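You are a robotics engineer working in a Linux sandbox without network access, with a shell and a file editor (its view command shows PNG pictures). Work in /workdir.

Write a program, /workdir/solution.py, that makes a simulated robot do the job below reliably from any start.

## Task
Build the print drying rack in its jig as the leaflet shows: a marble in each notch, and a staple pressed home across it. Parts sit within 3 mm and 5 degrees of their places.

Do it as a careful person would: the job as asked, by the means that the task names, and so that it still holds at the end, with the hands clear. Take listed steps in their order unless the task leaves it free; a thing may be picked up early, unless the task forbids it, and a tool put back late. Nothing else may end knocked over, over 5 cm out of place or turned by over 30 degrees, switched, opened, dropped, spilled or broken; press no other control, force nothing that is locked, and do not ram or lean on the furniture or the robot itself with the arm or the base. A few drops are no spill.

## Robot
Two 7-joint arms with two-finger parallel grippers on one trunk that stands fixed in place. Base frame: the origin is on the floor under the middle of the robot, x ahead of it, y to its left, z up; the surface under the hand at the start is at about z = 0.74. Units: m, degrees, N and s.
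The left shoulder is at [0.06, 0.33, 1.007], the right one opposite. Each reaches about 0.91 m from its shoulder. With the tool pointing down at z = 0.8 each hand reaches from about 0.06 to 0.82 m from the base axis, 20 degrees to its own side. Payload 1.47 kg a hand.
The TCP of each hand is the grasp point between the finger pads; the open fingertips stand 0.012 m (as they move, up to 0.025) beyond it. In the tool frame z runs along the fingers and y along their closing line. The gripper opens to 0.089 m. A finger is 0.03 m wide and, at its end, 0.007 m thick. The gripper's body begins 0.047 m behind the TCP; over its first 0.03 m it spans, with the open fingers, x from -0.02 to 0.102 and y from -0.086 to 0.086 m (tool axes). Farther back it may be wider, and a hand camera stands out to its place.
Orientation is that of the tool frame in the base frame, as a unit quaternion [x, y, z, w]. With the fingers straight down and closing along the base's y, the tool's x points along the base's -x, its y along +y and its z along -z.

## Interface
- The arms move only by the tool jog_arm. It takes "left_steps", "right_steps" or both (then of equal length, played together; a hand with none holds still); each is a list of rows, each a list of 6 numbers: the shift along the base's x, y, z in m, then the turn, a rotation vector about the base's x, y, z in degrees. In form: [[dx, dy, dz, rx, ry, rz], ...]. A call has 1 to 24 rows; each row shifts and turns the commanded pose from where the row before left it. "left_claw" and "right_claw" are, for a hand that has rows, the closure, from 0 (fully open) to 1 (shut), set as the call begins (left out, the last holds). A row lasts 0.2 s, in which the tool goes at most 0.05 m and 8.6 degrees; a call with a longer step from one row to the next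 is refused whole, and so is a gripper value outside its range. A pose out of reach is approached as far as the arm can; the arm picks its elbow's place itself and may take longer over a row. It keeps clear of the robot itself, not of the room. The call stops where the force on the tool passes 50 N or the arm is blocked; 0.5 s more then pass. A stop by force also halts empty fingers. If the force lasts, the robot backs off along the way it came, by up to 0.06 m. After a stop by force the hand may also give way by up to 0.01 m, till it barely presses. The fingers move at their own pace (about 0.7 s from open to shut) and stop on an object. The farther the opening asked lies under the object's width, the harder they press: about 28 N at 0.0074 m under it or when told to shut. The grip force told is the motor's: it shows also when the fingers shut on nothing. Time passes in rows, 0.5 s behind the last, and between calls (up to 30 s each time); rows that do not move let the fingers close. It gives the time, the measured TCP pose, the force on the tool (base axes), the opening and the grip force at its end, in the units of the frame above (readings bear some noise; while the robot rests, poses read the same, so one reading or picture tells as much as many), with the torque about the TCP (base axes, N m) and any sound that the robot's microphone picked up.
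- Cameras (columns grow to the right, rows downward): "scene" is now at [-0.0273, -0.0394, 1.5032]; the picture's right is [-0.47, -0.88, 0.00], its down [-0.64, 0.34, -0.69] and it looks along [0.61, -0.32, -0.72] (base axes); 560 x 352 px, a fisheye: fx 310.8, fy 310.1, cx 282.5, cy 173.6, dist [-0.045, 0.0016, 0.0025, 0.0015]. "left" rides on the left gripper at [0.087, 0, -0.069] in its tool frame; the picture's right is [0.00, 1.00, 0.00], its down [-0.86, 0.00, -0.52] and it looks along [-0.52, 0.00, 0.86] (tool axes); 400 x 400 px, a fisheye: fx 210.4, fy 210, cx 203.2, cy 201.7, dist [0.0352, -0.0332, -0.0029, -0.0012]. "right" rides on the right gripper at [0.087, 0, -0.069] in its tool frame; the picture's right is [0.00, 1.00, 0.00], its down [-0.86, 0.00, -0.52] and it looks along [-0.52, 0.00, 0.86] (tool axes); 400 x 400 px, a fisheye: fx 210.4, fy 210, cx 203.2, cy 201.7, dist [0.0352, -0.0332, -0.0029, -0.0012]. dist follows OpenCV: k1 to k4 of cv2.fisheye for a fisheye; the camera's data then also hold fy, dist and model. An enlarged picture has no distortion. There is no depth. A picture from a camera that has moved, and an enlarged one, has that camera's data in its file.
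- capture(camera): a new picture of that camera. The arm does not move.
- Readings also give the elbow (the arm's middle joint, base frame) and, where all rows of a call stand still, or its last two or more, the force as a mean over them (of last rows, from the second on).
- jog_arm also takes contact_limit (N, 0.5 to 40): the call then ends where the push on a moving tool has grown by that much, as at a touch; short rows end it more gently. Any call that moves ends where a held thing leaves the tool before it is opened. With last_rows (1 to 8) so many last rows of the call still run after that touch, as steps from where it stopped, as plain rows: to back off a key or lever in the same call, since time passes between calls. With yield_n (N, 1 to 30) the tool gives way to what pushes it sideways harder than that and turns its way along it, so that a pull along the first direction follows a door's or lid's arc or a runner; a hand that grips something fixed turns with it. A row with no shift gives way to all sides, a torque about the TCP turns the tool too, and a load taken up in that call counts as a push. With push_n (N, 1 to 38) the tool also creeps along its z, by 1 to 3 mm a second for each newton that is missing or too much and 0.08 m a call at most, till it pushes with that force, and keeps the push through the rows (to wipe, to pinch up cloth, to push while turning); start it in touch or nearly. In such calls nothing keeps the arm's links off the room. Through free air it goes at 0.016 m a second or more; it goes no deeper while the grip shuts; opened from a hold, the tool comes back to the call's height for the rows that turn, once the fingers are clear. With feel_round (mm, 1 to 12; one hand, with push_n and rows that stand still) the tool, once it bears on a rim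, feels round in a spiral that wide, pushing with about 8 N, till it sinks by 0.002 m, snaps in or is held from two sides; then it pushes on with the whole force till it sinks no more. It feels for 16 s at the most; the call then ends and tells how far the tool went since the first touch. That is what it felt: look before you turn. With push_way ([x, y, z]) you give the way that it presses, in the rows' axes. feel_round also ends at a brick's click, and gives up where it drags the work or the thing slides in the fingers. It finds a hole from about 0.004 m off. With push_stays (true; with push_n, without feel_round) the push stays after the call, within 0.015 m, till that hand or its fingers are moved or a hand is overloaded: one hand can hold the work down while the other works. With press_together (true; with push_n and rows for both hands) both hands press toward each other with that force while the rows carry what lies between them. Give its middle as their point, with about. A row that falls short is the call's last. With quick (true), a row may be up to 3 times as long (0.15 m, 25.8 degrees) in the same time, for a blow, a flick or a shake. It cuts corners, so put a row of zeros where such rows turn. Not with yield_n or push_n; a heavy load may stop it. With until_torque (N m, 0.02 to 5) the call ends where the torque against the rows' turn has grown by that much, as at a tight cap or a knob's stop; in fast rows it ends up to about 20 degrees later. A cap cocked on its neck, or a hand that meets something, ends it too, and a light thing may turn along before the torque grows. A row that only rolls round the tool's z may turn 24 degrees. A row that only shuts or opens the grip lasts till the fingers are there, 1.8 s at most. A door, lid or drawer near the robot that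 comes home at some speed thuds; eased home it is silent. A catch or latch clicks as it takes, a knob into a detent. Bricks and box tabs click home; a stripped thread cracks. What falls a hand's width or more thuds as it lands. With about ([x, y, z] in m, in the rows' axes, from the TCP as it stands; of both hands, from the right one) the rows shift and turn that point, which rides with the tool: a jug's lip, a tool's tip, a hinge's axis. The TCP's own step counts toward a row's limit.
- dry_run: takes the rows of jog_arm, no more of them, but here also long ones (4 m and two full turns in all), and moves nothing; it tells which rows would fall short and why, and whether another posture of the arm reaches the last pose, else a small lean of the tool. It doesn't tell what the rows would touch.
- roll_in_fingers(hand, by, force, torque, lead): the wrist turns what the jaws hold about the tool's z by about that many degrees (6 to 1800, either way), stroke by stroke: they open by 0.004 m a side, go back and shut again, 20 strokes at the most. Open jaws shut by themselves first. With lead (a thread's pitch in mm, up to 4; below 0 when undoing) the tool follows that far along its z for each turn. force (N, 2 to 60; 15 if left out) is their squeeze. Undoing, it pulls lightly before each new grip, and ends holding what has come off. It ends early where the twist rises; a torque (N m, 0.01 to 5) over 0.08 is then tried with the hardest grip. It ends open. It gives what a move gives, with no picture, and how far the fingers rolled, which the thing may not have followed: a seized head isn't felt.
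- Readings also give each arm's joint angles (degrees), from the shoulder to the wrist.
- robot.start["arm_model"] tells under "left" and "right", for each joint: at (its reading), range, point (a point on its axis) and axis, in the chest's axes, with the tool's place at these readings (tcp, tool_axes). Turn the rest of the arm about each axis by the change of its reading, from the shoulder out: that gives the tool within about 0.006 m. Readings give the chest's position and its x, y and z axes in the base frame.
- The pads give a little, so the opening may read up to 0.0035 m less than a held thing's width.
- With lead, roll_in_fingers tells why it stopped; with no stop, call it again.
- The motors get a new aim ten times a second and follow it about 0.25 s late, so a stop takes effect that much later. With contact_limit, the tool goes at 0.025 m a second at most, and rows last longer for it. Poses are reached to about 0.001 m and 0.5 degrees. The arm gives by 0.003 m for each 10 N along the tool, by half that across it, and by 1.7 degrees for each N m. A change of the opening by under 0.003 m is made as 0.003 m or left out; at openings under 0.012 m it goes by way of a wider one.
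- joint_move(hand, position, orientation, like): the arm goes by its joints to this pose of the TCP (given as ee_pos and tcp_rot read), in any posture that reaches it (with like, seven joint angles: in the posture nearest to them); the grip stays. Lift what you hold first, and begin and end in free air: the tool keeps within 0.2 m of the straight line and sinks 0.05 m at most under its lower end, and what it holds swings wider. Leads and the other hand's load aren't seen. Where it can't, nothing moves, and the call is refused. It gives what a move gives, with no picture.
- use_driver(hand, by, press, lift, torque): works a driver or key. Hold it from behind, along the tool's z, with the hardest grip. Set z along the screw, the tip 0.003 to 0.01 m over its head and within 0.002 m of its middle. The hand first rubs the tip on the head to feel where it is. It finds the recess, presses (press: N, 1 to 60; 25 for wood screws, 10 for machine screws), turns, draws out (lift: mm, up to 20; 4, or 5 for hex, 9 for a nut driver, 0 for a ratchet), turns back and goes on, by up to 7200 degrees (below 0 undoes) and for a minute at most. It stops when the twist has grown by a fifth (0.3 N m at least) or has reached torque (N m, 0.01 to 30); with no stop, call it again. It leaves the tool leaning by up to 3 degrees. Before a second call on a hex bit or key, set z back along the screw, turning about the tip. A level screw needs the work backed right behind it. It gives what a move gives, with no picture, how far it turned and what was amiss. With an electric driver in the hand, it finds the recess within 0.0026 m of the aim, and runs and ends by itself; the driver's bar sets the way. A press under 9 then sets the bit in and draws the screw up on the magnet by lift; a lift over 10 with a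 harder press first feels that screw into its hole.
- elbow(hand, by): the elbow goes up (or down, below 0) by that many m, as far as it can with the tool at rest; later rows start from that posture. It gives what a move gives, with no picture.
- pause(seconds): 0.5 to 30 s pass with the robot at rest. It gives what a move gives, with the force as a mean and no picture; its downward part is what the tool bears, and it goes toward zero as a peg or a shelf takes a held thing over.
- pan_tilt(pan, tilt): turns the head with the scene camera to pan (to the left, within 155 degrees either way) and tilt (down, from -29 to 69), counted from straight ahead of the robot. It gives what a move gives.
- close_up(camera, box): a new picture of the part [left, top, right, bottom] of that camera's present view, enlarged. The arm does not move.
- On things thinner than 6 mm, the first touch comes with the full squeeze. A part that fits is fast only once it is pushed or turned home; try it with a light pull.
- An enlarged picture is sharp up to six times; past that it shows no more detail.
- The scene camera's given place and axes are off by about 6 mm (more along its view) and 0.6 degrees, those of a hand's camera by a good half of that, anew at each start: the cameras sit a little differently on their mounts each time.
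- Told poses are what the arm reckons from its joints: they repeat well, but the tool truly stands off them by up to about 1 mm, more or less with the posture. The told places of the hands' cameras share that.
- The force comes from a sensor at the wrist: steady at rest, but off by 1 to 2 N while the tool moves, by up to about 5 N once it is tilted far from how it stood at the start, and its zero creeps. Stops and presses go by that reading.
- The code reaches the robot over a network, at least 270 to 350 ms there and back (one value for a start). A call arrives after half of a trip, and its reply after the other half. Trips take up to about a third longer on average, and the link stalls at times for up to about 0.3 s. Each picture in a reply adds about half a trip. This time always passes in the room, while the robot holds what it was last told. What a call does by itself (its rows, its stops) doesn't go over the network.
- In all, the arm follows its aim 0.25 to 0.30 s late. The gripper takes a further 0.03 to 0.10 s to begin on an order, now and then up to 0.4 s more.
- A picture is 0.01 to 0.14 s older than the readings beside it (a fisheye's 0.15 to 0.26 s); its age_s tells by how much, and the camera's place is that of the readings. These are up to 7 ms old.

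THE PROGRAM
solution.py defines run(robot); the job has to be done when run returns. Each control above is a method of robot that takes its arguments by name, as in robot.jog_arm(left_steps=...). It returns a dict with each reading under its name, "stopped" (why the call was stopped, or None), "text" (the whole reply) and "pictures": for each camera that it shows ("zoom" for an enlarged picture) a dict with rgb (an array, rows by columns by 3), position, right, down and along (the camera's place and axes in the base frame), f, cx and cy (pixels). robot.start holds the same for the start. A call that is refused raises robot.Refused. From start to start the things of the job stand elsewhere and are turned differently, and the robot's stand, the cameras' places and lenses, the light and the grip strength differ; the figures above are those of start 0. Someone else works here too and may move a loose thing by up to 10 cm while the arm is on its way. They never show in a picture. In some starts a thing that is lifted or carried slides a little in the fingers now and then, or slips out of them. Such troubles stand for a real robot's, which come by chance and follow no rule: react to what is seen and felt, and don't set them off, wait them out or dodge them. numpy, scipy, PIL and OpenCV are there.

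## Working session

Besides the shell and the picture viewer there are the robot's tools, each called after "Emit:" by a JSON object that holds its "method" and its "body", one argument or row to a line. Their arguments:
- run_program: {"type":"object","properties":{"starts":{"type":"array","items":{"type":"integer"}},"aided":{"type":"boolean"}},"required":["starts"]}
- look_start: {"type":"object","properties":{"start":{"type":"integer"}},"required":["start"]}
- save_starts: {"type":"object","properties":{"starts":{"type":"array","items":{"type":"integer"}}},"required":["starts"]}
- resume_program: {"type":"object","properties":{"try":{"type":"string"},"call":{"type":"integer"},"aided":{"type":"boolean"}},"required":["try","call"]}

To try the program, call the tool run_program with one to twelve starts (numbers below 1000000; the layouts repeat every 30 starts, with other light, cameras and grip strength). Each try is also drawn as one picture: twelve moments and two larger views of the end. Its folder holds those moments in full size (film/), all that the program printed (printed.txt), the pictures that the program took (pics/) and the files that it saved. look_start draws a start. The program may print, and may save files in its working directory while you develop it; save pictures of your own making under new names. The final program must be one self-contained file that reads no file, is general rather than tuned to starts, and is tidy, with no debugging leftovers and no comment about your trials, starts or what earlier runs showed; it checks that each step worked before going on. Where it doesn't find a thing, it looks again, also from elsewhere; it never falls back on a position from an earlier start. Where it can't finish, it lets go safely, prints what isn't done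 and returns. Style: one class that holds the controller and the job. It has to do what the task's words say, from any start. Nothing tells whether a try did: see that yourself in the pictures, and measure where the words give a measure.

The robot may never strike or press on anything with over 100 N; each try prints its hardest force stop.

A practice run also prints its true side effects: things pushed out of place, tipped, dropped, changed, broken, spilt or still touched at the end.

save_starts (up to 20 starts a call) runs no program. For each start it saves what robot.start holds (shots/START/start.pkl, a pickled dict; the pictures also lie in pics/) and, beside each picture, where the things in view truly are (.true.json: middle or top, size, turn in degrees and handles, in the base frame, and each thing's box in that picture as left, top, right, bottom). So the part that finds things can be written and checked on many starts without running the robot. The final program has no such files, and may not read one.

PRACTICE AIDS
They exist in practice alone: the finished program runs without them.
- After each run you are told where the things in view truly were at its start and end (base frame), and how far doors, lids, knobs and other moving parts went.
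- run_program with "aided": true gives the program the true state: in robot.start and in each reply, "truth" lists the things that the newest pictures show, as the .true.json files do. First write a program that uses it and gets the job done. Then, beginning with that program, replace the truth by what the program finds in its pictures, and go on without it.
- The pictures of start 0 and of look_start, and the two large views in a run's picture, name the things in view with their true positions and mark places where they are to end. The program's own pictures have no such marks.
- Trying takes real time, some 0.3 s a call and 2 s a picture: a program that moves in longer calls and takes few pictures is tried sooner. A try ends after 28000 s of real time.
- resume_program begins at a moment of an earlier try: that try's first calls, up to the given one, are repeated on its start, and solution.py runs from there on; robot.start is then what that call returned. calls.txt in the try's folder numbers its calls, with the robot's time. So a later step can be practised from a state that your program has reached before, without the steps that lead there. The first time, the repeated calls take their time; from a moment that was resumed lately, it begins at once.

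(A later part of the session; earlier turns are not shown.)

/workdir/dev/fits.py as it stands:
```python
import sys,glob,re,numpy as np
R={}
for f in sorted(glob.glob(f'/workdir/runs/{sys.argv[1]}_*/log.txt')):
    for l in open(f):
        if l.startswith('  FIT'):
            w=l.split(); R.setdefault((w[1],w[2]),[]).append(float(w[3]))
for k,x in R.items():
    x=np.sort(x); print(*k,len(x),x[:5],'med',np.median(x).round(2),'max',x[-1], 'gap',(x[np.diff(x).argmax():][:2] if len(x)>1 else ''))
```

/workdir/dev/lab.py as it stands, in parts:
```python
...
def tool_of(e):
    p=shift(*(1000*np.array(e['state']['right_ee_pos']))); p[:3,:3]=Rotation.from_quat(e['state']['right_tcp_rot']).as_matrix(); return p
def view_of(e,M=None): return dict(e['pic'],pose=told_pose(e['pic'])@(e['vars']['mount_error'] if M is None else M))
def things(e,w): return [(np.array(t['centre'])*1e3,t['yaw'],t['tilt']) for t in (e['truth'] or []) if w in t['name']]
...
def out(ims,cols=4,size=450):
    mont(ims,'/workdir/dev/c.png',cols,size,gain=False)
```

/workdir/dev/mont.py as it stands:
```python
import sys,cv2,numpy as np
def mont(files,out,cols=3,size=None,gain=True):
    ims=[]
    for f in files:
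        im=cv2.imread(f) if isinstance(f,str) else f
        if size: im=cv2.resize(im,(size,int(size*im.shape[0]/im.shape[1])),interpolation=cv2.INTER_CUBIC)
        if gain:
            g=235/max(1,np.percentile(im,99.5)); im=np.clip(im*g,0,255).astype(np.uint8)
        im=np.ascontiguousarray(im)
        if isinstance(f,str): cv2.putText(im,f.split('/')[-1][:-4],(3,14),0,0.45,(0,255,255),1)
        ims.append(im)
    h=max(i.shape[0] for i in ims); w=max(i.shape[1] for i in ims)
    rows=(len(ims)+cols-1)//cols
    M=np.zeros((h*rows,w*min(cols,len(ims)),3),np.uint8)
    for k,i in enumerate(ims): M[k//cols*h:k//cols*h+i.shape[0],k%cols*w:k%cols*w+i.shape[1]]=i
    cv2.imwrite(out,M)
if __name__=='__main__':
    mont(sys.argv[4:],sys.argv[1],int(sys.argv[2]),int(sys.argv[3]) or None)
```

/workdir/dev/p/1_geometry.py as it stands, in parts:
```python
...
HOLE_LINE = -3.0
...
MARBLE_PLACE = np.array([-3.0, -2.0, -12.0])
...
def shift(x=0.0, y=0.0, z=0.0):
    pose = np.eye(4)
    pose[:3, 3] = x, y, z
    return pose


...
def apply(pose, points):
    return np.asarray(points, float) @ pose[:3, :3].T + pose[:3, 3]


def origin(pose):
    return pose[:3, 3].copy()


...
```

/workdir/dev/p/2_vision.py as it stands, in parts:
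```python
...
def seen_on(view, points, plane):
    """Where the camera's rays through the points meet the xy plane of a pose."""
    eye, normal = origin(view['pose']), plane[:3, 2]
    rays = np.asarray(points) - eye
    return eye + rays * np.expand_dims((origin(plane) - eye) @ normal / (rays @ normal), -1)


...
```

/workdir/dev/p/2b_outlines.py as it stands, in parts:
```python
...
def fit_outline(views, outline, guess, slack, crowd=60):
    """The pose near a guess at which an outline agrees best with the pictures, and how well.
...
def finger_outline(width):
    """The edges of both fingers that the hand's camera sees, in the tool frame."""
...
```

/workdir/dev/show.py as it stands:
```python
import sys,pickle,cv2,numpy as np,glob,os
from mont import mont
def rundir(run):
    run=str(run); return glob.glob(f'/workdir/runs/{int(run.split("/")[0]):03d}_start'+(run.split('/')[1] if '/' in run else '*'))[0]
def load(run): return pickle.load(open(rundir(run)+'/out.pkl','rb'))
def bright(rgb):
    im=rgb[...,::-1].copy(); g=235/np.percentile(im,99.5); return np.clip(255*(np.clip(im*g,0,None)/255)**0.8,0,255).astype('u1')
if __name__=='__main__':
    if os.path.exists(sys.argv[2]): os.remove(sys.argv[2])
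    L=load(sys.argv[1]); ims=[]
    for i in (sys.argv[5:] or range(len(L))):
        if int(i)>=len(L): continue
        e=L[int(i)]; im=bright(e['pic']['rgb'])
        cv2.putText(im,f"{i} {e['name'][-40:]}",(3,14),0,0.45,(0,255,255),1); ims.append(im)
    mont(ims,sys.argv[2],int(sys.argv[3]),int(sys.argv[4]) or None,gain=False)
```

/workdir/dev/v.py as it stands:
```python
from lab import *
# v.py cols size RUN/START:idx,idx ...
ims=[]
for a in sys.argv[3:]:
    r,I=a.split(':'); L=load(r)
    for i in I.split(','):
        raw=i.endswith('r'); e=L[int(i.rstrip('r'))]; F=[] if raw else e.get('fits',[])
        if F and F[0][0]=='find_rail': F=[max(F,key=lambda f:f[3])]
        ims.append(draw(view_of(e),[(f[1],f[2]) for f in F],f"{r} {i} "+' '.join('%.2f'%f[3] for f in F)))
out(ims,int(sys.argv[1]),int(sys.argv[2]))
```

Emit:
{"method": "run_program", "body": {
  "starts": [31,32,43,49,54,40],
  "aided": true
}}

```text
start 31: the program ran to its end; ended at 466 s after 228 calls; force stops 0; side effects: none; picture: runs/019_start31/film.png
truly, at the start (base frame, m): notched rail middle [0.442, -0.258, 0.753], turned -114.0 degrees; blue marble middle [0.485, -0.497, 0.75], turned 150.0 degrees; blue marble middle [0.567, -0.483, 0.75], turned -164.0 degrees; blue marble middle [0.629, -0.496, 0.75], turned -125.0 degrees; wire staple middle [0.5, -0.055, 0.757], turned -90.0 degrees; wire staple middle [0.545, -0.055, 0.757], turned -90.0 degrees; white sample box right front ear middle [0.478, 0.137, 0.741], turned to -0.0 degrees (shut 90.0, open 0.0); blue bundle middle [0.565, 0.055, 0.748], turned 0.0 degrees; white sample box right side middle [0.565, 0.137, 0.741], turned to 0.0 degrees (shut 90.0, open 0.0); white sample box inner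 wall middle [0.418, 0.29, 0.741], turned to -0.0 degrees (shut 90.0, open 0.0); white sample box wall top middle [0.447, 0.29, 0.741], turned to -0.0 degrees (shut 90.0, open 0.0); white sample box front wall middle [0.477, 0.29, 0.741], turned to -0.0 degrees (shut 90.0, open 0.0); white sample box right back ear middle [0.653, 0.137, 0.741], turned to 0.0 degrees (shut 90.0, open 0.0); white sample box middle [0.565, 0.29, 0.741], turned -90.0 degrees
truly, at the end (base frame, m): notched rail middle [0.585, -0.254, 0.762], turned -90.0 degrees; blue marble middle [0.583, -0.252, 0.763], turned 2.0 degrees; blue marble middle [0.583, -0.175, 0.763], turned 18.0 degrees; blue marble middle [0.583, -0.328, 0.763], turned 57.0 degrees; wire staple middle [0.582, -0.33, 0.768], turned -90.0 degrees; wire staple middle [0.582, -0.254, 0.768], turned -90.0 degrees; wire staple middle [0.581, -0.178, 0.768], turned -90.0 degrees; drying rack leaflet middle [0.792, -0.29, 0.873], turned -80.0 degrees; blue bundle middle [0.565, 0.055, 0.748], turned 0.0 degrees; white sample box inner wall middle [0.418, 0.29, 0.741], turned to -0.0 degrees (shut 90.0, open 0.0); white sample box wall top middle [0.447, 0.29, 0.741], turned to -0.0 degrees (shut 90.0, open 0.0); white sample box front wall middle [0.477, 0.29, 0.741], turned to -0.0 degrees (shut 90.0, open 0.0); white sample box right side middle [0.565, 0.137, 0.741], turned to 0.0 degrees (shut 90.0, open 0.0); white sample box right front ear middle [0.478, 0.137, 0.741], turned to -0.0 degrees (shut 90.0, open 0.0); white sample box right back ear middle [0.653, 0.137, 0.741], turned to 0.0 degrees (shut 90.0, open 0.0); white sample box middle [0.565, 0.29, 0.741], turned -90.0 degrees
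truly, parts that move: white sample box right front ear turns from 90 (shut) to 0 (open) degrees: -0 at the start, -0 to -0 on the way, -0 at the end; white sample box right side turns from 90 (shut) to 0 (open) degrees: 0 at the start, 0 to 0 on the way, 0 at the end; white sample box inner wall turns from 90 (shut) to 0 (open) degrees: -0 at the start, -0 to -0 on the way, -0 at the end; white sample box wall top turns from 90 (shut) to 0 (open) degrees: -0 at the start, -0 to -0 on the way, -0 at the end; white sample box front wall turns from 90 (shut) to 0 (open) degrees: -0 at the start, -0 to -0 on the way, -0 at the end; white sample box right back ear turns from 90 (shut) to 0 (open) degrees: 0 at the start, 0 to 0 on the way, 0 at the end; white sample box left front ear turns from 90 (shut) to 0 (open) degrees: -0 at the start, -0 to -0 on the way, -0 at the end; white sample box left side turns from 90 (shut) to 0 (open) degrees: 0 at the start, 0 to 0 on the way, 0 at the end
228;465.9;the arm was stopped on its way

start 32: the program ran to its end; ended at 440 s after 244 calls; force stops 0; side effects: none; picture: runs/019_start32/film.png
truly, at the start (base frame, m): notched rail middle [0.506, -0.19, 0.753], turned -94.0 degrees; blue marble middle [0.744, -0.453, 0.75], turned -53.0 degrees; blue marble middle [0.624, -0.202, 0.75], turned 178.0 degrees; blue marble middle [0.607, -0.472, 0.75], turned 112.0 degrees; white sample box right front ear middle [0.578, 0.187, 0.741], turned to -0.0 degrees (shut 90.0, open 0.0); blue bundle middle [0.665, 0.105, 0.748], turned 0.0 degrees; white sample box inner wall middle [0.518, 0.34, 0.741], turned to -0.0 degrees (shut 90.0, open 0.0); white sample box right side middle [0.665, 0.187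, 0.741], turned to 0.0 degrees (shut 90.0, open 0.0); white sample box wall top middle [0.547, 0.34, 0.741], turned to -0.0 degrees (shut 90.0, open 0.0)
truly, at the end (base frame, m): notched rail middle [0.685, -0.204, 0.762], turned -90.0 degrees; blue marble middle [0.682, -0.277, 0.763], turned 122.0 degrees; blue marble middle [0.684, -0.126, 0.763], turned -92.0 degrees; blue marble middle [0.684, -0.201, 0.763], turned -67.0 degrees; wire staple middle [0.682, -0.28, 0.768], turned -89.0 degrees; wire staple middle [0.682, -0.204, 0.768], turned -90.0 degrees; wire staple middle [0.682, -0.128, 0.768], turned -89.0 degrees; drying rack leaflet middle [0.888, -0.16, 0.873], turned -99.0 degrees; blue bundle middle [0.665, 0.105, 0.748], turned 0.0 degrees; white sample box inner wall middle [0.518, 0.34, 0.741], turned to -0.0 degrees (shut 90.0, open 0.0); white sample box right side middle [0.665, 0.187, 0.741], turned to 0.0 degrees (shut 90.0, open 0.0); white sample box right back ear middle [0.753, 0.187, 0.741], turned to 0.0 degrees (shut 90.0, open 0.0); white sample box wall top middle [0.547, 0.34, 0.741], turned to -0.0 degrees (shut 90.0, open 0.0); white sample box right front ear middle [0.578, 0.187, 0.741], turned to -0.0 degrees (shut 90.0, open 0.0); white sample box front wall middle [0.577, 0.34, 0.741], turned to -0.0 degrees (shut 90.0, open 0.0); white sample box right lid wing middle [0.839, 0.199, 0.741], turned to 0.0 degrees (shut 90.0, open 0.0)
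truly, parts that move: white sample box right front ear turns from 90 (shut) to 0 (open) degrees: -0 at the start, -0 to -0 on the way, -0 at the end; white sample box inner wall turns from 90 (shut) to 0 (open) degrees: -0 at the start, -0 to -0 on the way, -0 at the end; white sample box right side turns from 90 (shut) to 0 (open) degrees: 0 at the start, 0 to 0 on the way, 0 at the end; white sample box wall top turns from 90 (shut) to 0 (open) degrees: -0 at the start, -0 to -0 on the way, -0 at the end; white sample box front wall turns from 90 (shut) to 0 (open) degrees: -0 at the start, -0 to -0 on the way, -0 at the end; white sample box left front ear turns from 90 (shut) to 0 (open) degrees: -0 at the start, -0 to -0 on the way, -0 at the end; white sample box right back ear turns from 90 (shut) to 0 (open) degrees: 0 at the start, 0 to 0 on the way, 0 at the end; white sample box right lid wing turns from 90 (shut) to 0 (open) degrees: 0 at the start, 0 to 0 on the way, 0 at the end
244;440.1

start 43: the program ran to its end; ended at 249 s after 147 calls; force stops 0; side effects: none; picture: runs/019_start43/film.png
truly, at the start (base frame, m): notched rail middle [0.366, -0.233, 0.753], turned -89.0 degrees; blue marble middle [0.575, -0.479, 0.75], turned -140.0 degrees; blue marble middle [0.523, -0.165, 0.759], turned 7.0 degrees; blue marble middle [0.517, -0.283, 0.759], turned 128.0 degrees; wire staple middle [0.45, -0.005, 0.757], turned -90.0 degrees; wire staple middle [0.495, -0.005, 0.757], turned -90.0 degrees; wire staple middle [0.54, -0.005, 0.757], turned -90.0 degrees; blue bundle middle [0.515, 0.105, 0.748], turned 0.0 degrees; white sample box right front ear middle [0.428, 0.187, 0.741], turned to -0.0 degrees (shut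 90.0, open 0.0); white sample box right side middle [0.515, 0.187, 0.741], turned to 0.0 degrees (shut 90.0, open 0.0); white sample box right back ear middle [0.603, 0.187, 0.741], turned to 0.0 degrees (shut 90.0, open 0.0); white sample box front wall middle [0.427, 0.34, 0.741], turned to -0.0 degrees (shut 90.0, open 0.0); white sample box right lid wing middle [0.69, 0.199, 0.741], turned to 0.0 degrees (shut 90.0, open 0.0); white sample box wall top middle [0.397, 0.34, 0.741], turned to -0.0 degrees (shut 90.0, open 0.0); white sample box middle [0.515, 0.34, 0.741], turned -90.0 degrees; white sample box inner wall middle [0.368, 0.34, 0.741], turned to -0.0 degrees (shut 90.0, open 0.0)
truly, at the end (base frame, m): notched rail middle [0.535, -0.206, 0.762], turned -90.0 degrees; blue marble middle [0.575, -0.479, 0.75], turned -140.0 degrees; blue marble middle [0.533, -0.278, 0.763], turned 8.0 degrees; blue marble middle [0.518, -0.364, 0.75], turned -76.0 degrees; wire staple middle [0.45, -0.005, 0.757], turned -90.0 degrees; wire staple middle [0.495, -0.005, 0.757], turned -90.0 degrees; wire staple middle [0.54, -0.005, 0.757], turned -90.0 degrees; white sample box inner wall middle [0.368, 0.34, 0.741], turned to -0.0 degrees (shut 90.0, open 0.0); white sample box wall top middle [0.397, 0.34, 0.741], turned to -0.0 degrees (shut 90.0, open 0.0); drying rack leaflet middle [0.768, -0.228, 0.873], turned -94.0 degrees; white sample box front wall middle [0.427, 0.34, 0.741], turned to -0.0 degrees (shut 90.0, open 0.0); white sample box right front ear middle [0.428, 0.187, 0.741], turned to -0.0 degrees (shut 90.0, open 0.0); white sample box middle [0.515, 0.34, 0.741], turned -90.0 degrees; white sample box right side middle [0.515, 0.187,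 0.741], turned to 0.0 degrees (shut 90.0, open 0.0); blue bundle middle [0.515, 0.105, 0.748], turned 0.0 degrees; white sample box left front ear middle [0.428, 0.493, 0.741], turned to -0.0 degrees (shut 90.0, open 0.0)
truly, parts that move: white sample box right front ear turns from 90 (shut) to 0 (open) degrees: -0 at the start, -0 to -0 on the way, -0 at the end; white sample box right side turns from 90 (shut) to 0 (open) degrees: 0 at the start, 0 to 0 on the way, 0 at the end; white sample box right back ear turns from 90 (shut) to 0 (open) degrees: 0 at the start, 0 to 0 on the way, 0 at the end; white sample box front wall turns from 90 (shut) to 0 (open) degrees: -0 at the start, -0 to -0 on the way, -0 at the end; white sample box right lid wing turns from 90 (shut) to 0 (open) degrees: 0 at the start, 0 to 0 on the way, 0 at the end; white sample box wall top turns from 90 (shut) to 0 (open) degrees: -0 at the start, -0 to -0 on the way, -0 at the end; white sample box inner wall turns from 90 (shut) to 0 (open) degrees: -0 at the start, -0 to -0 on the way, -0 at the end; white sample box left front ear turns from 90 (shut) to 0 (open) degrees: -0 at the start, -0 to -0 on the way, -0 at the end
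147;249.0;the fingers cannot get at a marble;the fingers cannot get at a marble;the fingers cannot get at a marble;the fingers cannot get at a marble;the fingers cannot get at a marble;the fingers cannot get at a marble;the fingers cannot get at a marble; as the fingers cannot get at a marble. Not done: the middle marble, the left marble, the right staple, the middle staple, the left staple.

start 49: the program ran to its end; ended at 448 s after 236 calls; force stops 0; side effects: none; picture: runs/019_start49/film.png
truly, at the start (base frame, m): notched rail middle [0.431, -0.332, 0.753], turned -94.0 degrees; blue marble middle [0.575, -0.27, 0.759], turned 158.0 degrees; blue marble middle [0.617, -0.239, 0.759], turned -138.0 degrees; blue marble middle [0.568, -0.308, 0.759], turned 180.0 degrees; wire staple middle [0.5, -0.055, 0.757], turned -90.0 degrees; wire staple middle [0.545, -0.055, 0.757], turned -90.0 degrees; wire staple middle [0.59, -0.055, 0.757], turned -90.0 degrees; blue bundle middle [0.565, 0.055, 0.748], turned 0.0 degrees; white sample box right front ear middle [0.478, 0.137, 0.741], turned to -0.0 degrees (shut 90.0, open 0.0); white sample box right side middle [0.565, 0.137, 0.741], turned to 0.0 degrees (shut 90.0, open 0.0); white sample box right back ear middle [0.653, 0.137, 0.741], turned to 0.0 degrees (shut 90.0, open 0.0); white sample box wall top middle [0.447, 0.29, 0.741], turned to -0.0 degrees (shut 90.0, open 0.0); white sample box front wall middle [0.477, 0.29, 0.741], turned to -0.0 degrees (shut 90.0, open 0.0); white sample box inner wall middle [0.418, 0.29, 0.741], turned to -0.0 degrees (shut 90.0, open 0.0); white sample box middle [0.565, 0.29, 0.741], turned -90.0 degrees; white sample box right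 lid wing middle [0.739, 0.149, 0.741], turned to 0.0 degrees (shut 90.0, open 0.0)
truly, at the end (base frame, m): notched rail middle [0.585, -0.255, 0.762], turned -90.0 degrees; blue marble middle [0.583, -0.176, 0.763], turned 136.0 degrees; blue marble middle [0.582, -0.328, 0.763], turned -129.0 degrees; blue marble middle [0.582, -0.253, 0.763], turned -94.0 degrees; wire staple middle [0.582, -0.331, 0.768], turned -90.0 degrees; wire staple middle [0.582, -0.255, 0.768], turned -90.0 degrees; wire staple middle [0.582, -0.179, 0.768], turned -90.0 degrees; blue bundle middle [0.565, 0.055, 0.748], turned 0.0 degrees; drying rack leaflet middle [0.844, -0.281, 0.873], turned -72.0 degrees; white sample box inner wall middle [0.418, 0.29, 0.741], turned to -0.0 degrees (shut 90.0, open 0.0); white sample box wall top middle [0.447, 0.29, 0.741], turned to -0.0 degrees (shut 90.0, open 0.0); white sample box front wall middle [0.477, 0.29, 0.741], turned to -0.0 degrees (shut 90.0, open 0.0); white sample box right front ear middle [0.478, 0.137, 0.741], turned to -0.0 degrees (shut 90.0, open 0.0); white sample box right side middle [0.565, 0.137, 0.741], turned to 0.0 degrees (shut 90.0, open 0.0); white sample box right back ear middle [0.653, 0.137, 0.741], turned to 0.0 degrees (shut 90.0, open 0.0); white sample box middle [0.565, 0.29, 0.741], turned -90.0 degrees
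truly, parts that move: white sample box right front ear turns from 90 (shut) to 0 (open) degrees: -0 at the start, -0 to -0 on the way, -0 at the end; white sample box right side turns from 90 (shut) to 0 (open) degrees: 0 at the start, 0 to 0 on the way, 0 at the end; white sample box right back ear turns from 90 (shut) to 0 (open) degrees: 0 at the start, 0 to 0 on the way, 0 at the end; white sample box wall top turns from 90 (shut) to 0 (open) degrees: -0 at the start, -0 to -0 on the way, -0 at the end; white sample box front wall turns from 90 (shut) to 0 (open) degrees: -0 at the start, -0 to -0 on the way, -0 at the end; white sample box inner wall turns from 90 (shut) to 0 (open) degrees: -0 at the start, -0 to -0 on the way, -0 at the end; white sample box right lid wing turns from 90 (shut) to 0 (open) degrees: 0 at the start, 0 to 0 on the way, 0 at the end; white sample box left front ear turns from 90 (shut) to 0 (open) degrees: -0 at the start, -0 to -0 on the way, -0 at the end
236;448.3

start 54: the program ran to its end; ended at 368 s after 191 calls; force stops 0; side effects: none; picture: runs/019_start54/film.png
truly, at the start (base frame, m): notched rail middle [0.514, -0.102, 0.753], turned -96.0 degrees; blue marble middle [0.623, -0.393, 0.764], turned 56.0 degrees; blue marble middle [0.501, -0.38, 0.75], turned 55.0 degrees; blue marble middle [0.604, -0.124, 0.75], turned 10.0 degrees; wire staple middle [0.6, -0.005, 0.757], turned -90.0 degrees; wire staple middle [0.645, -0.005, 0.757], turned -90.0 degrees; white sample box right front ear middle [0.578, 0.187, 0.741], turned to -0.0 degrees (shut 90.0, open 0.0); drying rack leaflet middle [0.842, -0.208, 0.873], turned -91.0 degrees; blue bundle middle [0.665, 0.105, 0.748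], turned 0.0 degrees; white sample box right side middle [0.665, 0.187, 0.741], turned to 0.0 degrees (shut 90.0, open 0.0); white sample box inner wall middle [0.518, 0.34, 0.741], turned to -0.0 degrees (shut 90.0, open 0.0)
truly, at the end (base frame, m): notched rail middle [0.685, -0.204, 0.762], turned -90.0 degrees; blue marble middle [0.683, -0.201, 0.763], turned 116.0 degrees; blue marble middle [0.682, -0.278, 0.763], turned 100.0 degrees; blue marble middle [0.683, -0.125, 0.763], turned 85.0 degrees; wire staple middle [0.682, -0.28, 0.768], turned -90.0 degrees; wire staple middle [0.682, -0.204, 0.768], turned -90.0 degrees; wire staple middle [0.682, -0.128, 0.768], turned -90.0 degrees; drying rack leaflet middle [0.842, -0.208, 0.873], turned -91.0 degrees; blue bundle middle [0.665, 0.105, 0.748], turned 0.0 degrees; white sample box inner wall middle [0.518, 0.34, 0.741], turned to -0.0 degrees (shut 90.0, open 0.0); white sample box right side middle [0.665, 0.187, 0.741], turned to 0.0 degrees (shut 90.0, open 0.0); white sample box right back ear middle [0.753, 0.187, 0.741], turned to 0.0 degrees (shut 90.0, open 0.0); white sample box wall top middle [0.547, 0.34, 0.741], turned to -0.0 degrees (shut 90.0, open 0.0); white sample box right front ear middle [0.578, 0.187, 0.741], turned to -0.0 degrees (shut 90.0, open 0.0); white sample box front wall middle [0.577, 0.34, 0.741], turned to -0.0 degrees (shut 90.0, open 0.0); white sample box right lid wing middle [0.839, 0.199, 0.741], turned to 0.0 degrees (shut 90.0, open 0.0)
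truly, parts that move: white sample box right front ear turns from 90 (shut) to 0 (open) degrees: -0 at the start, -0 to -0 on the way, -0 at the end; white sample box right side turns from 90 (shut) to 0 (open) degrees: 0 at the start, 0 to 0 on the way, 0 at the end; white sample box inner wall turns from 90 (shut) to 0 (open) degrees: -0 at the start, -0 to -0 on the way, -0 at the end; white sample box wall top turns from 90 (shut) to 0 (open) degrees: -0 at the start, -0 to -0 on the way, -0 at the end; white sample box front wall turns from 90 (shut) to 0 (open) degrees: -0 at the start, -0 to -0 on the way, -0 at the end; white sample box left front ear turns from 90 (shut) to 0 (open) degrees: -0 at the start, -0 to -0 on the way, -0 at the end; white sample box right back ear turns from 90 (shut) to 0 (open) degrees: 0 at the start, 0 to 0 on the way, 0 at the end; white sample box right lid wing turns from 90 (shut) to 0 (open) degrees: 0 at the start, 0 to 0 on the way, 0 at the end
191;368.2

start 40: the program ran to its end; ended at 355 s after 182 calls; force stops 0; side effects: none; picture: runs/019_start40/film.png
truly, at the start (base frame, m): notched rail middle [0.318, -0.202, 0.753], turned -77.0 degrees; blue marble middle [0.431, -0.393, 0.764], turned 149.0 degrees; blue marble middle [0.51, -0.161, 0.75], turned 89.0 degrees; blue marble middle [0.508, -0.424, 0.75], turned -156.0 degrees; wire staple middle [0.35, -0.005, 0.757], turned -90.0 degrees; wire staple middle [0.395, -0.005, 0.757], turned -90.0 degrees; wire staple middle [0.44, -0.005, 0.757], turned -90.0 degrees; blue bundle middle [0.415, 0.105, 0.748], turned 0.0 degrees; drying rack leaflet middle [0.667, -0.215, 0.873], turned -83.0 degrees; white sample box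 right back ear middle [0.503, 0.187, 0.741], turned to 0.0 degrees (shut 90.0, open 0.0); white sample box right lid wing middle [0.589, 0.199, 0.741], turned to 0.0 degrees (shut 90.0, open 0.0); white sample box right side middle [0.415, 0.187, 0.741], turned to 0.0 degrees (shut 90.0, open 0.0); white sample box right front ear middle [0.328, 0.187, 0.741], turned to -0.0 degrees (shut 90.0, open 0.0); white sample box back wall middle [0.503, 0.34, 0.741], turned to -0.0 degrees (shut 90.0, open 0.0); white sample box lid middle [0.586, 0.34, 0.741], turned to -0.0 degrees (shut 90.0, open 0.0); white sample box lid flap middle [0.665, 0.34, 0.741], turned to -0.0 degrees (shut 90.0, open 0.0)
truly, at the end (base frame, m): notched rail middle [0.434, -0.205, 0.762], turned -90.0 degrees; blue marble middle [0.432, -0.278, 0.763], turned -151.0 degrees; blue marble middle [0.431, -0.126, 0.763], turned 179.0 degrees; blue marble middle [0.432, -0.202, 0.763], turned 24.0 degrees; wire staple middle [0.432, -0.281, 0.768], turned -90.0 degrees; wire staple middle [0.431, -0.205, 0.768], turned -90.0 degrees; wire staple middle [0.431, -0.129, 0.768], turned -90.0 degrees; drying rack leaflet middle [0.667, -0.215, 0.873], turned -83.0 degrees; blue bundle middle [0.415, 0.105, 0.748], turned 0.0 degrees; white sample box middle [0.415, 0.34, 0.741], turned -90.0 degrees; white sample box front wall middle [0.327, 0.34, 0.741], turned to -0.0 degrees (shut 90.0, open 0.0); white sample box right side middle [0.415, 0.187, 0.741], turned to 0.0 degrees (shut 90.0, open 0.0); white sample box right front ear middle [0.328, 0.187, 0.741], turned to -0.0 degrees (shut 90.0, open 0.0); white sample box wall top middle [0.297, 0.34, 0.741], turned to -0.0 degrees (shut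 90.0, open 0.0); white sample box inner wall middle [0.268, 0.34, 0.741], turned to -0.0 degrees (shut 90.0, open 0.0); white sample box back wall middle [0.503, 0.34, 0.741], turned to -0.0 degrees (shut 90.0, open 0.0)
truly, parts that move: white sample box right back ear turns from 90 (shut) to 0 (open) degrees: 0 at the start, 0 to 0 on the way, 0 at the end; white sample box right lid wing turns from 90 (shut) to 0 (open) degrees: 0 at the start, 0 to 0 on the way, 0 at the end; white sample box right side turns from 90 (shut) to 0 (open) degrees: 0 at the start, 0 to 0 on the way, 0 at the end; white sample box right front ear turns from 90 (shut) to 0 (open) degrees: -0 at the start, -0 to -0 on the way, -0 at the end; white sample box back wall turns from 90 (shut) to 0 (open) degrees: -0 at the start, -0 to -0 on the way, -0 at the end; white sample box lid turns from 90 (shut) to 0 (open) degrees: -0 at the start, -0 to -0 on the way, -0 at the end; white sample box lid flap turns from 90 (shut) to 0 (open) degrees: -0 at the start, -0 to -0 on the way, -0 at the end; white sample box front wall turns from 90 (shut) to 0 (open) degrees: -0 at the start, -0 to -0 on the way, -0 at the end
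182;355.2
```

```bash
cd /workdir/dev; cp -r p p_v1; python fits.py 019; cat > st.py <<'E'
import sys,glob,re,pickle,numpy as np
for d in sorted(glob.glob(f'/workdir/runs/{sys.argv[1]}_*')):
    L=open(d+'/log.txt').read().split('\n')
    n=lambda *w:sum(all(x in l for x in w) for l in L)
    s=''
    try:
        T=[c['truth'] for c in pickle.load(open(d+'/calls.pkl','rb')) if c['truth']]
    except Exception: T=[]
    print(d[-9:],'rolls',n('roll_marble>slide','STOP'),'aims',n('FIT aim_staple 73'),'stuck',n('insert_staple>slide','STOP'),'snaps',n('snap'),'surveys',n('overviews>look'),'hovers',n('take_marble>see'),'otherstops',[re.sub(r'.*t\d+\.\d ','',l.split(' [')[0])[-32:] for l in L if 'STOP' in l and not re.search('roll_marble>slide|insert_staple>slide|press_staple|lower_rail>slide|lower_rail>let_go',l)],{l.split('heard')[1] for l in L if 'heard' in l and 'snap' not in l} or '')
E
python st.py 019; grep -E "release_marble|FIT find_marble" ../runs/019_start43/log.txt | grep -A3 -B0 "release_marble" | head -28 | sed -e 's/  */ /g' -e 's/seat_rail>release_marble//' | cut -c1-120
```

```text
find_station 230 6 [0.83 0.91 0.98 1.14 1.16] med 1.06 max 1.21 gap [0.98 1.14]
find_leaflet 120 12 [1.32 1.35 1.37 1.47 1.53] med 1.55 max 1.72 gap [1.37 1.47]
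sight 120 12 [0.63 1.38 1.42 1.46 1.52] med 1.56 max 1.8 gap [0.63 1.38]
sight 230 18 [0.91 0.91 0.98 1.02 1.09] med 1.18 max 1.33 gap [1.02 1.09]
find_block 188 6 [0.96 1.2  1.26 1.28 1.35] med 1.27 max 1.38 gap [0.96 1.2 ]
find_block 138 6 [1.44 1.49 1.64 1.7  1.76] med 1.67 max 1.8 gap [1.49 1.64]
find_rail 238 164 [0.21 0.22 0.25 0.25 0.25] med 0.56 max 1.83 gap [0.85 1.37]
find_marble 72 1018 [0.23 0.23 0.24 0.24 0.24] med 1.34 max 2.07 gap [0.52 0.61]
see_rail 238 17 [1.18 1.26 1.28 1.4  1.42] med 1.48 max 1.78 gap [1.28 1.4 ]
see_notch 73 86 [0.9  0.92 0.94 0.98 1.03] med 1.62 max 1.93 gap [1.26 1.34]
fit_staple 28 30 [-0.06 -0.04 -0.01 -0.01 -0.01] med 0.7 max 1.68 gap [0.07 1.32]
take_staple 64 15 [0.59 0.59 0.59 0.66 0.67] med 0.71 max 0.85 gap [0.59 0.66]
aim_staple 144 36 [0.52 0.58 0.68 0.69 0.71] med 0.98 max 1.07 gap [0.73 0.87]
aim_staple 73 18 [1.4  1.67 1.74 1.76 1.87] med 1.91 max 1.99 gap [1.4  1.67]
9_start31 rolls 2 aims 3 stuck 0 snaps 3 surveys 7 hovers 6 otherstops ['eat_rail>lower_rail>travel>swing', 'lace_marble>release_marble>slide', 'lace_marble>release_marble>slide'] 
9_start32 rolls 0 aims 3 stuck 0 snaps 3 surveys 12 hovers 4 otherstops [] 
9_start40 rolls 0 aims 3 stuck 0 snaps 3 surveys 6 hovers 4 otherstops [] 
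9_start43 rolls 0 aims 0 stuck 0 snaps 0 surveys 13 hovers 4 otherstops ['seat_rail>release_marble>slide', 'seat_rail>release_marble>slide'] 
9_start49 rolls 0 aims 3 stuck 0 snaps 3 surveys 9 hovers 7 otherstops ['seat_rail>release_marble>slide', 'seat_rail>release_marble>slide', 'seat_rail>release_marble>slide', 'seat_rail>release_marble>slide'] 
9_start54 rolls 0 aims 6 stuck 0 snaps 3 surveys 6 hovers 3 otherstops [] 
#25 t49.9 >travel>swing [ 449. -395.1 810.6] F [-0.1 -0.6 0.1] w 20.1 23.2 
#26 pic10 >look_at
 FIT find_marble 72 1.12 [0.6 0.2 1.8] [-0. 0. -0.] at [ 449.9 -394. 789.4]
 FIT find_marble 72 1.12 [0.5 0.2 1.8] [-0. 0. -0.] at [ 449.9 -394. 789.4]
 FIT find_marble 72 1.12 [1.6 0.2 1.8] [-0. 0. 0.] at [ 449.9 -394. 789.4]
--
#27 t52.6 >slide [ 448.6 -395.1 791.7] F [-0.1 -0.3 -0.1] w 20.1 23.2 
#28 t54.2 >slide [ 448.8 -395.2 786.9] F [ 0.1 -0.5 0.1] w 20.1 23.1 
#29 t55.6 >set_fingers [ 448.8 -395.2 786.9] F [ 0.1 -0.4 0.3] w 26.4 0.1 
#30 t57.2 >rise>slide [ 448.6 -395. 816.5] F [ 0. -0.4 0.2] w 26.4 0.2 
 FIT find_marble 72 1.39 [0.5 1.1 5. ] [-0. -0. -0.] at [ 517.5 -283.1 756.3]
 FIT find_marble 72 1.47 [ 1. 1.2 17.9] [-0. -0. -0.] at [ 519.3 -284.6 743.6]
 FIT find_marble 72 1.39 [-0.5 0. 5. ] [-0. -0. -0.] at [ 517.5 -283.1 756.3]
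--
#43 t79.8 >travel>swing [ 450.4 -393.6 810.4] F [ 0.2 -0.6 0.1] w 20.1 23.3 
#44 pic16 >look_at
 FIT find_marble 72 1.13 [0.4 0.7 1.3] [-0. 0. -0.] at [ 451.4 -392.5 790. ]
 FIT find_marble 72 1.13 [0.4 0.7 1.3] [-0. 0. -0.] at [ 451.4 -392.5 790. ]
 FIT find_marble 72 1.12 [ 1.4 -0.3 1.3] [-0. -0. -0.] at [ 451.4 -392.5 789.9]
--
#45 t82.1 >slide [ 450.4 -393.6 803. ] F [ 0.4 -0.2 0. ] w 20.1 23.2 STOP stopped in row 3 (right hand): the force on th
#46 t83.3 >slide [ 450.5 -393.7 803. ] F [ 0.1 -0.2 0.2] w 20.1 22.7 STOP stopped in row 2 (right hand): the force on th
#47 t85.5 >set_fingers [ 449.8 -394.8 803.3] F [ 0.3 -0.6 0.1] w 26.4 0.0 
#48 t87.2 >rise>slide [ 449.2 -395.6 833.6] F [ 0.3 -0.3 0. ] w 26.4 0.1 
 FIT find_marble 72 1.23 [0.4 0.6 5. ] [-0. 0. 0.] at [ 517.3 -360.4 756.4]
 FIT find_marble 72 1.3 [ 0.1 0.5 17.3] [-0. 0. 0.] at [ 518.8 -365.3 745.3]
 FIT find_marble 72 1.23 [-0.6 -0.4 5. ] [-0. 0. 0.] at [ 517.3 -360.4 756.4]
--
```

```bash
cd /workdir/dev && cat > t18.py <<'E'
from lab import *
for d in sorted(glob.glob(f'/workdir/runs/{sys.argv[1]}_*')):
    L=pickle.load(open(d+'/out.pkl','rb')); s=d[-3:]
    for i,e in enumerate(L):
        F=[f for f in e.get('fits',[]) if f[0]=='find_marble']
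        if not F or not things(e,'marble'): continue
        f=max(F,key=lambda f:f[3]); c=min((m[0] for m in things(e,'marble')),key=lambda c:norm(c-origin(f[2]))); T=tool_of(e)
        if 'release' in e['name']: s+=' H%d(%.1f %.1f|%.1f %.1f)'%(i,*(apply(inv(T),c)-(0,0,20))[::2],*(apply(inv(T),origin(f[2]))-(0,0,20))[::2])
        if e['name'].startswith('place_marble>see_notch') and f[3]>.8:
            H=e['fits'][0][2]; P=H@shift(*MARBLE_PLACE-(0,HOLE_LINE,0)); s+=' N(%.1f %.1f)'%tuple(apply(inv(P),seen_on(view_of(e),origin(f[2]),P))[:2])
    print(s)
E
python t18.py 019; grep -B3 -A2 "release_marble>slide.*STOP" ../runs/019_start31/log.txt | sed -e 's/  */ /g' | cut -c1-130; grep "FIT sight 120" ../runs/019_*/log.txt | sort -k5 -n | head -2
```

```text
t31 H29(1.6 -2.7|-0.6 -0.9) N(0.4 -0.3) H38(1.5 -6.3|-0.3 -4.6) N(-1.8 5.9) N(0.3 0.1) H48(5.5 -1.2|3.3 -0.2) N(-1.2 -1.4) N(-0.1 0.2)
t32 H63(-3.0 -0.4|-4.0 -0.8) N(-0.3 -0.6) H74(6.2 -0.7|6.0 -1.5) N(-0.4 0.9) H82(-7.5 -0.4|-7.9 -1.3) N(1.0 0.9)
t40 H23(-0.5 1.1|-1.5 1.7) N(0.2 -0.9) H32(-1.3 1.5|-1.5 1.2) N(0.3 -0.6) H40(-2.1 1.1|-1.7 0.8) N(-0.1 -1.1)
t43 H10(-1.5 1.6|-1.4 1.2) H16(-1.7 1.4|-1.4 0.4) H34(-0.3 3.5|-0.8 3.2) N(-0.1 -0.1)
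t49 H10(0.6 2.0|-0.3 1.1) H16(0.3 1.7|-1.6 2.2) H22(1.3 0.6|-0.5 1.1) H40(0.4 3.2|-0.3 2.1) N(0.0 -0.5) H48(-7.4 0.5|-8.8 0.7) N(0.6 -0.4) H56(-6.2 1.1|-6.4 0.7) N(-0.8 0.1)
t54 H21(-0.2 -0.2|-0.8 -0.2) N(0.8 -0.3) H29(0.9 0.7|1.1 0.6) N(-0.0 0.4) H37(-0.2 1.9|-0.1 1.1) N(-0.3 0.1)
 FIT find_marble 72 1.52 [-0.1 -2.6 -3.4] [-0. 0. 0.] at [ 580.8 -250.2 808.3]
 FIT find_marble 72 1.52 [-0.1 -2.6 -3.4] [-0. 0. 0.] at [ 580.8 -250.2 808.3]
#100 t194.0 place_marble>release_marble>slide [ 581.3 -251.1 803.5] F [0. 0.2 0.5] w 19.7 22.3 
#101 t195.7 place_marble>release_marble>slide [ 581.8 -251.3 800.4] F [-0.3 0.2 0.7] w 19.7 22.6 STOP stopped in row 4 (right hand
#102 t197.2 place_marble>release_marble>set_fingers [ 581.7 -251.3 800.4] F [-0.4 0.1 0.6] w 27.1 0.0 
#103 t198.8 place_marble>release_marble>rise>slide [ 581.5 -251.3 830.1] F [-0.1 0.4 0.5] w 27.1 0.0 
--
 FIT find_marble 72 1.43 [-0.1 -2.4 -2.3] [ 0. -0. 0.] at [ 580.7 -175.8 803. ]
 FIT find_marble 72 1.43 [-0.1 -2.4 -2.3] [ 0. -0. 0.] at [ 580.7 -175.8 803. ]
#132 t260.6 place_marble>release_marble>slide [ 581.3 -169.2 802.7] F [-0.2 0.3 0.2] w 19.9 23.0 
#133 t262.1 place_marble>release_marble>slide [ 581.2 -169.4 800.5] F [-0.2 0.4 0.7] w 19.9 22.9 STOP stopped in row 4 (right hand
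#134 t263.6 place_marble>release_marble>set_fingers [ 581.2 -169.4 800.5] F [-0.1 0.4 0.3] w 27.1 0.0 
#135 t265.3 place_marble>release_marble>rise>slide [ 581.4 -169.5 829.8] F [0. 0.4 0.1] w 27.1 0.0 
../runs/019_start31/log.txt:  FIT sight 120 0.63 [10.2  0.4 -3.4] [ 0.3  1.1 -0.2] at [ 564.6 -267.8  995.1]
../runs/019_start54/log.txt:  FIT sight 120 1.38 [ 6.2  3.  -7.1] [0.2 0.3 0.1] at [ 653.6 -212.1  977.2]
```

```bash
cd /workdir/dev && grep "FIT sight 120" ../runs/01[89]_*/log.txt | cut -d: -f2 | cut -c16-60 | tr '\n' ';'; cat > t19.py <<'E'
from lab import *
for r in ['19/31','19/32','19/54','19/40','19/43','19/49']:
    L=load(r); s=r
    for i,w in ((1,80),(2,40)):
        e=L[i]; v=view_of(e); T=tool_of(L[0]); o=finger_outline(w)
        for sl,c in (((12,9,12,1.5,1.5,1.5),60),((12,9,12,1.5,1.5,1.5),150),((12,9,12,1.5,1.5,1.5),300),((12,9,12,.8,.8,.8),150)):
            s+=' %.2f'%fit_outline([v],o,T,sl,c)[1]
        s+=' |'
    print(s)
E
python t19.py; python v.py 4 400 19/31:1,2 19/43:34 19/32:1
```

```text
 1.64 [ 0.6 -3.   2.7] [0.3 0.2 0.2] at [ 535; 1.78 [ 1.  -3.2  2.4] [ 0.  -1.  -0.2] at [ ; 1.48 [ 3.6 -0.3 -0. ] [0. 1. 0.] at [ 532.8 ; 1.92 [ 3.9 -0.2 -0.4] [ 0.1 -0.   0. ] at [ ; 1.57 [1.1 2.4 6.6] [0.1 0.9 0.3] at [ 571.  ; 0.63 [10.2  0.4 -3.4] [ 0.3  1.1 -0.2] at [ ; 1.42 [-0.7 -0.3  1.1] [ 0.1  0.1 -0.1] at [ ; 1.46 [-0.5 -0.3  1. ] [ 0.1 -0.9 -0. ] at [ ; 1.56 [-0.8 -0.3  3.8] [-0.2  0.6 -0. ] at [ ; 1.68 [-0.8 -0.3  3.7] [-0.2 -0.4  0. ] at [ ; 1.61 [ 0.7 -2.1  0.5] [-0.3  1.1 -0.5] at [ ; 1.74 [ 0.8 -2.   0.4] [-0.3 -0.7 -0.3] at [ ; 1.52 [ 5.  -2.7 -3. ] [0.  1.5 0.4] at [ 584; 1.8 [ 5.2 -2.8 -3.2] [-0.1 -0.3  0.3] at [ 5; 1.38 [ 6.2  3.  -7.1] [0.2 0.3 0.1] at [ 653; 1.57 [ 6.2  3.  -7.1] [-0.  -0.6  0. ] at [ ;19/31 1.57 1.57 1.57 1.57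 | 0.63 0.65 1.76 0.62 |
19/32 1.42 1.42 1.42 1.42 | 1.46 1.46 1.46 1.46 |
19/54 1.38 1.38 1.38 1.38 | 1.57 1.57 1.57 1.57 |
19/40 1.56 1.56 1.56 1.56 | 1.68 1.68 1.68 1.68 |
19/43 1.61 1.61 1.61 1.61 | 1.74 1.74 1.74 1.74 |
19/49 1.52 1.52 1.52 1.51 | 1.80 1.80 1.80 1.80 |
```

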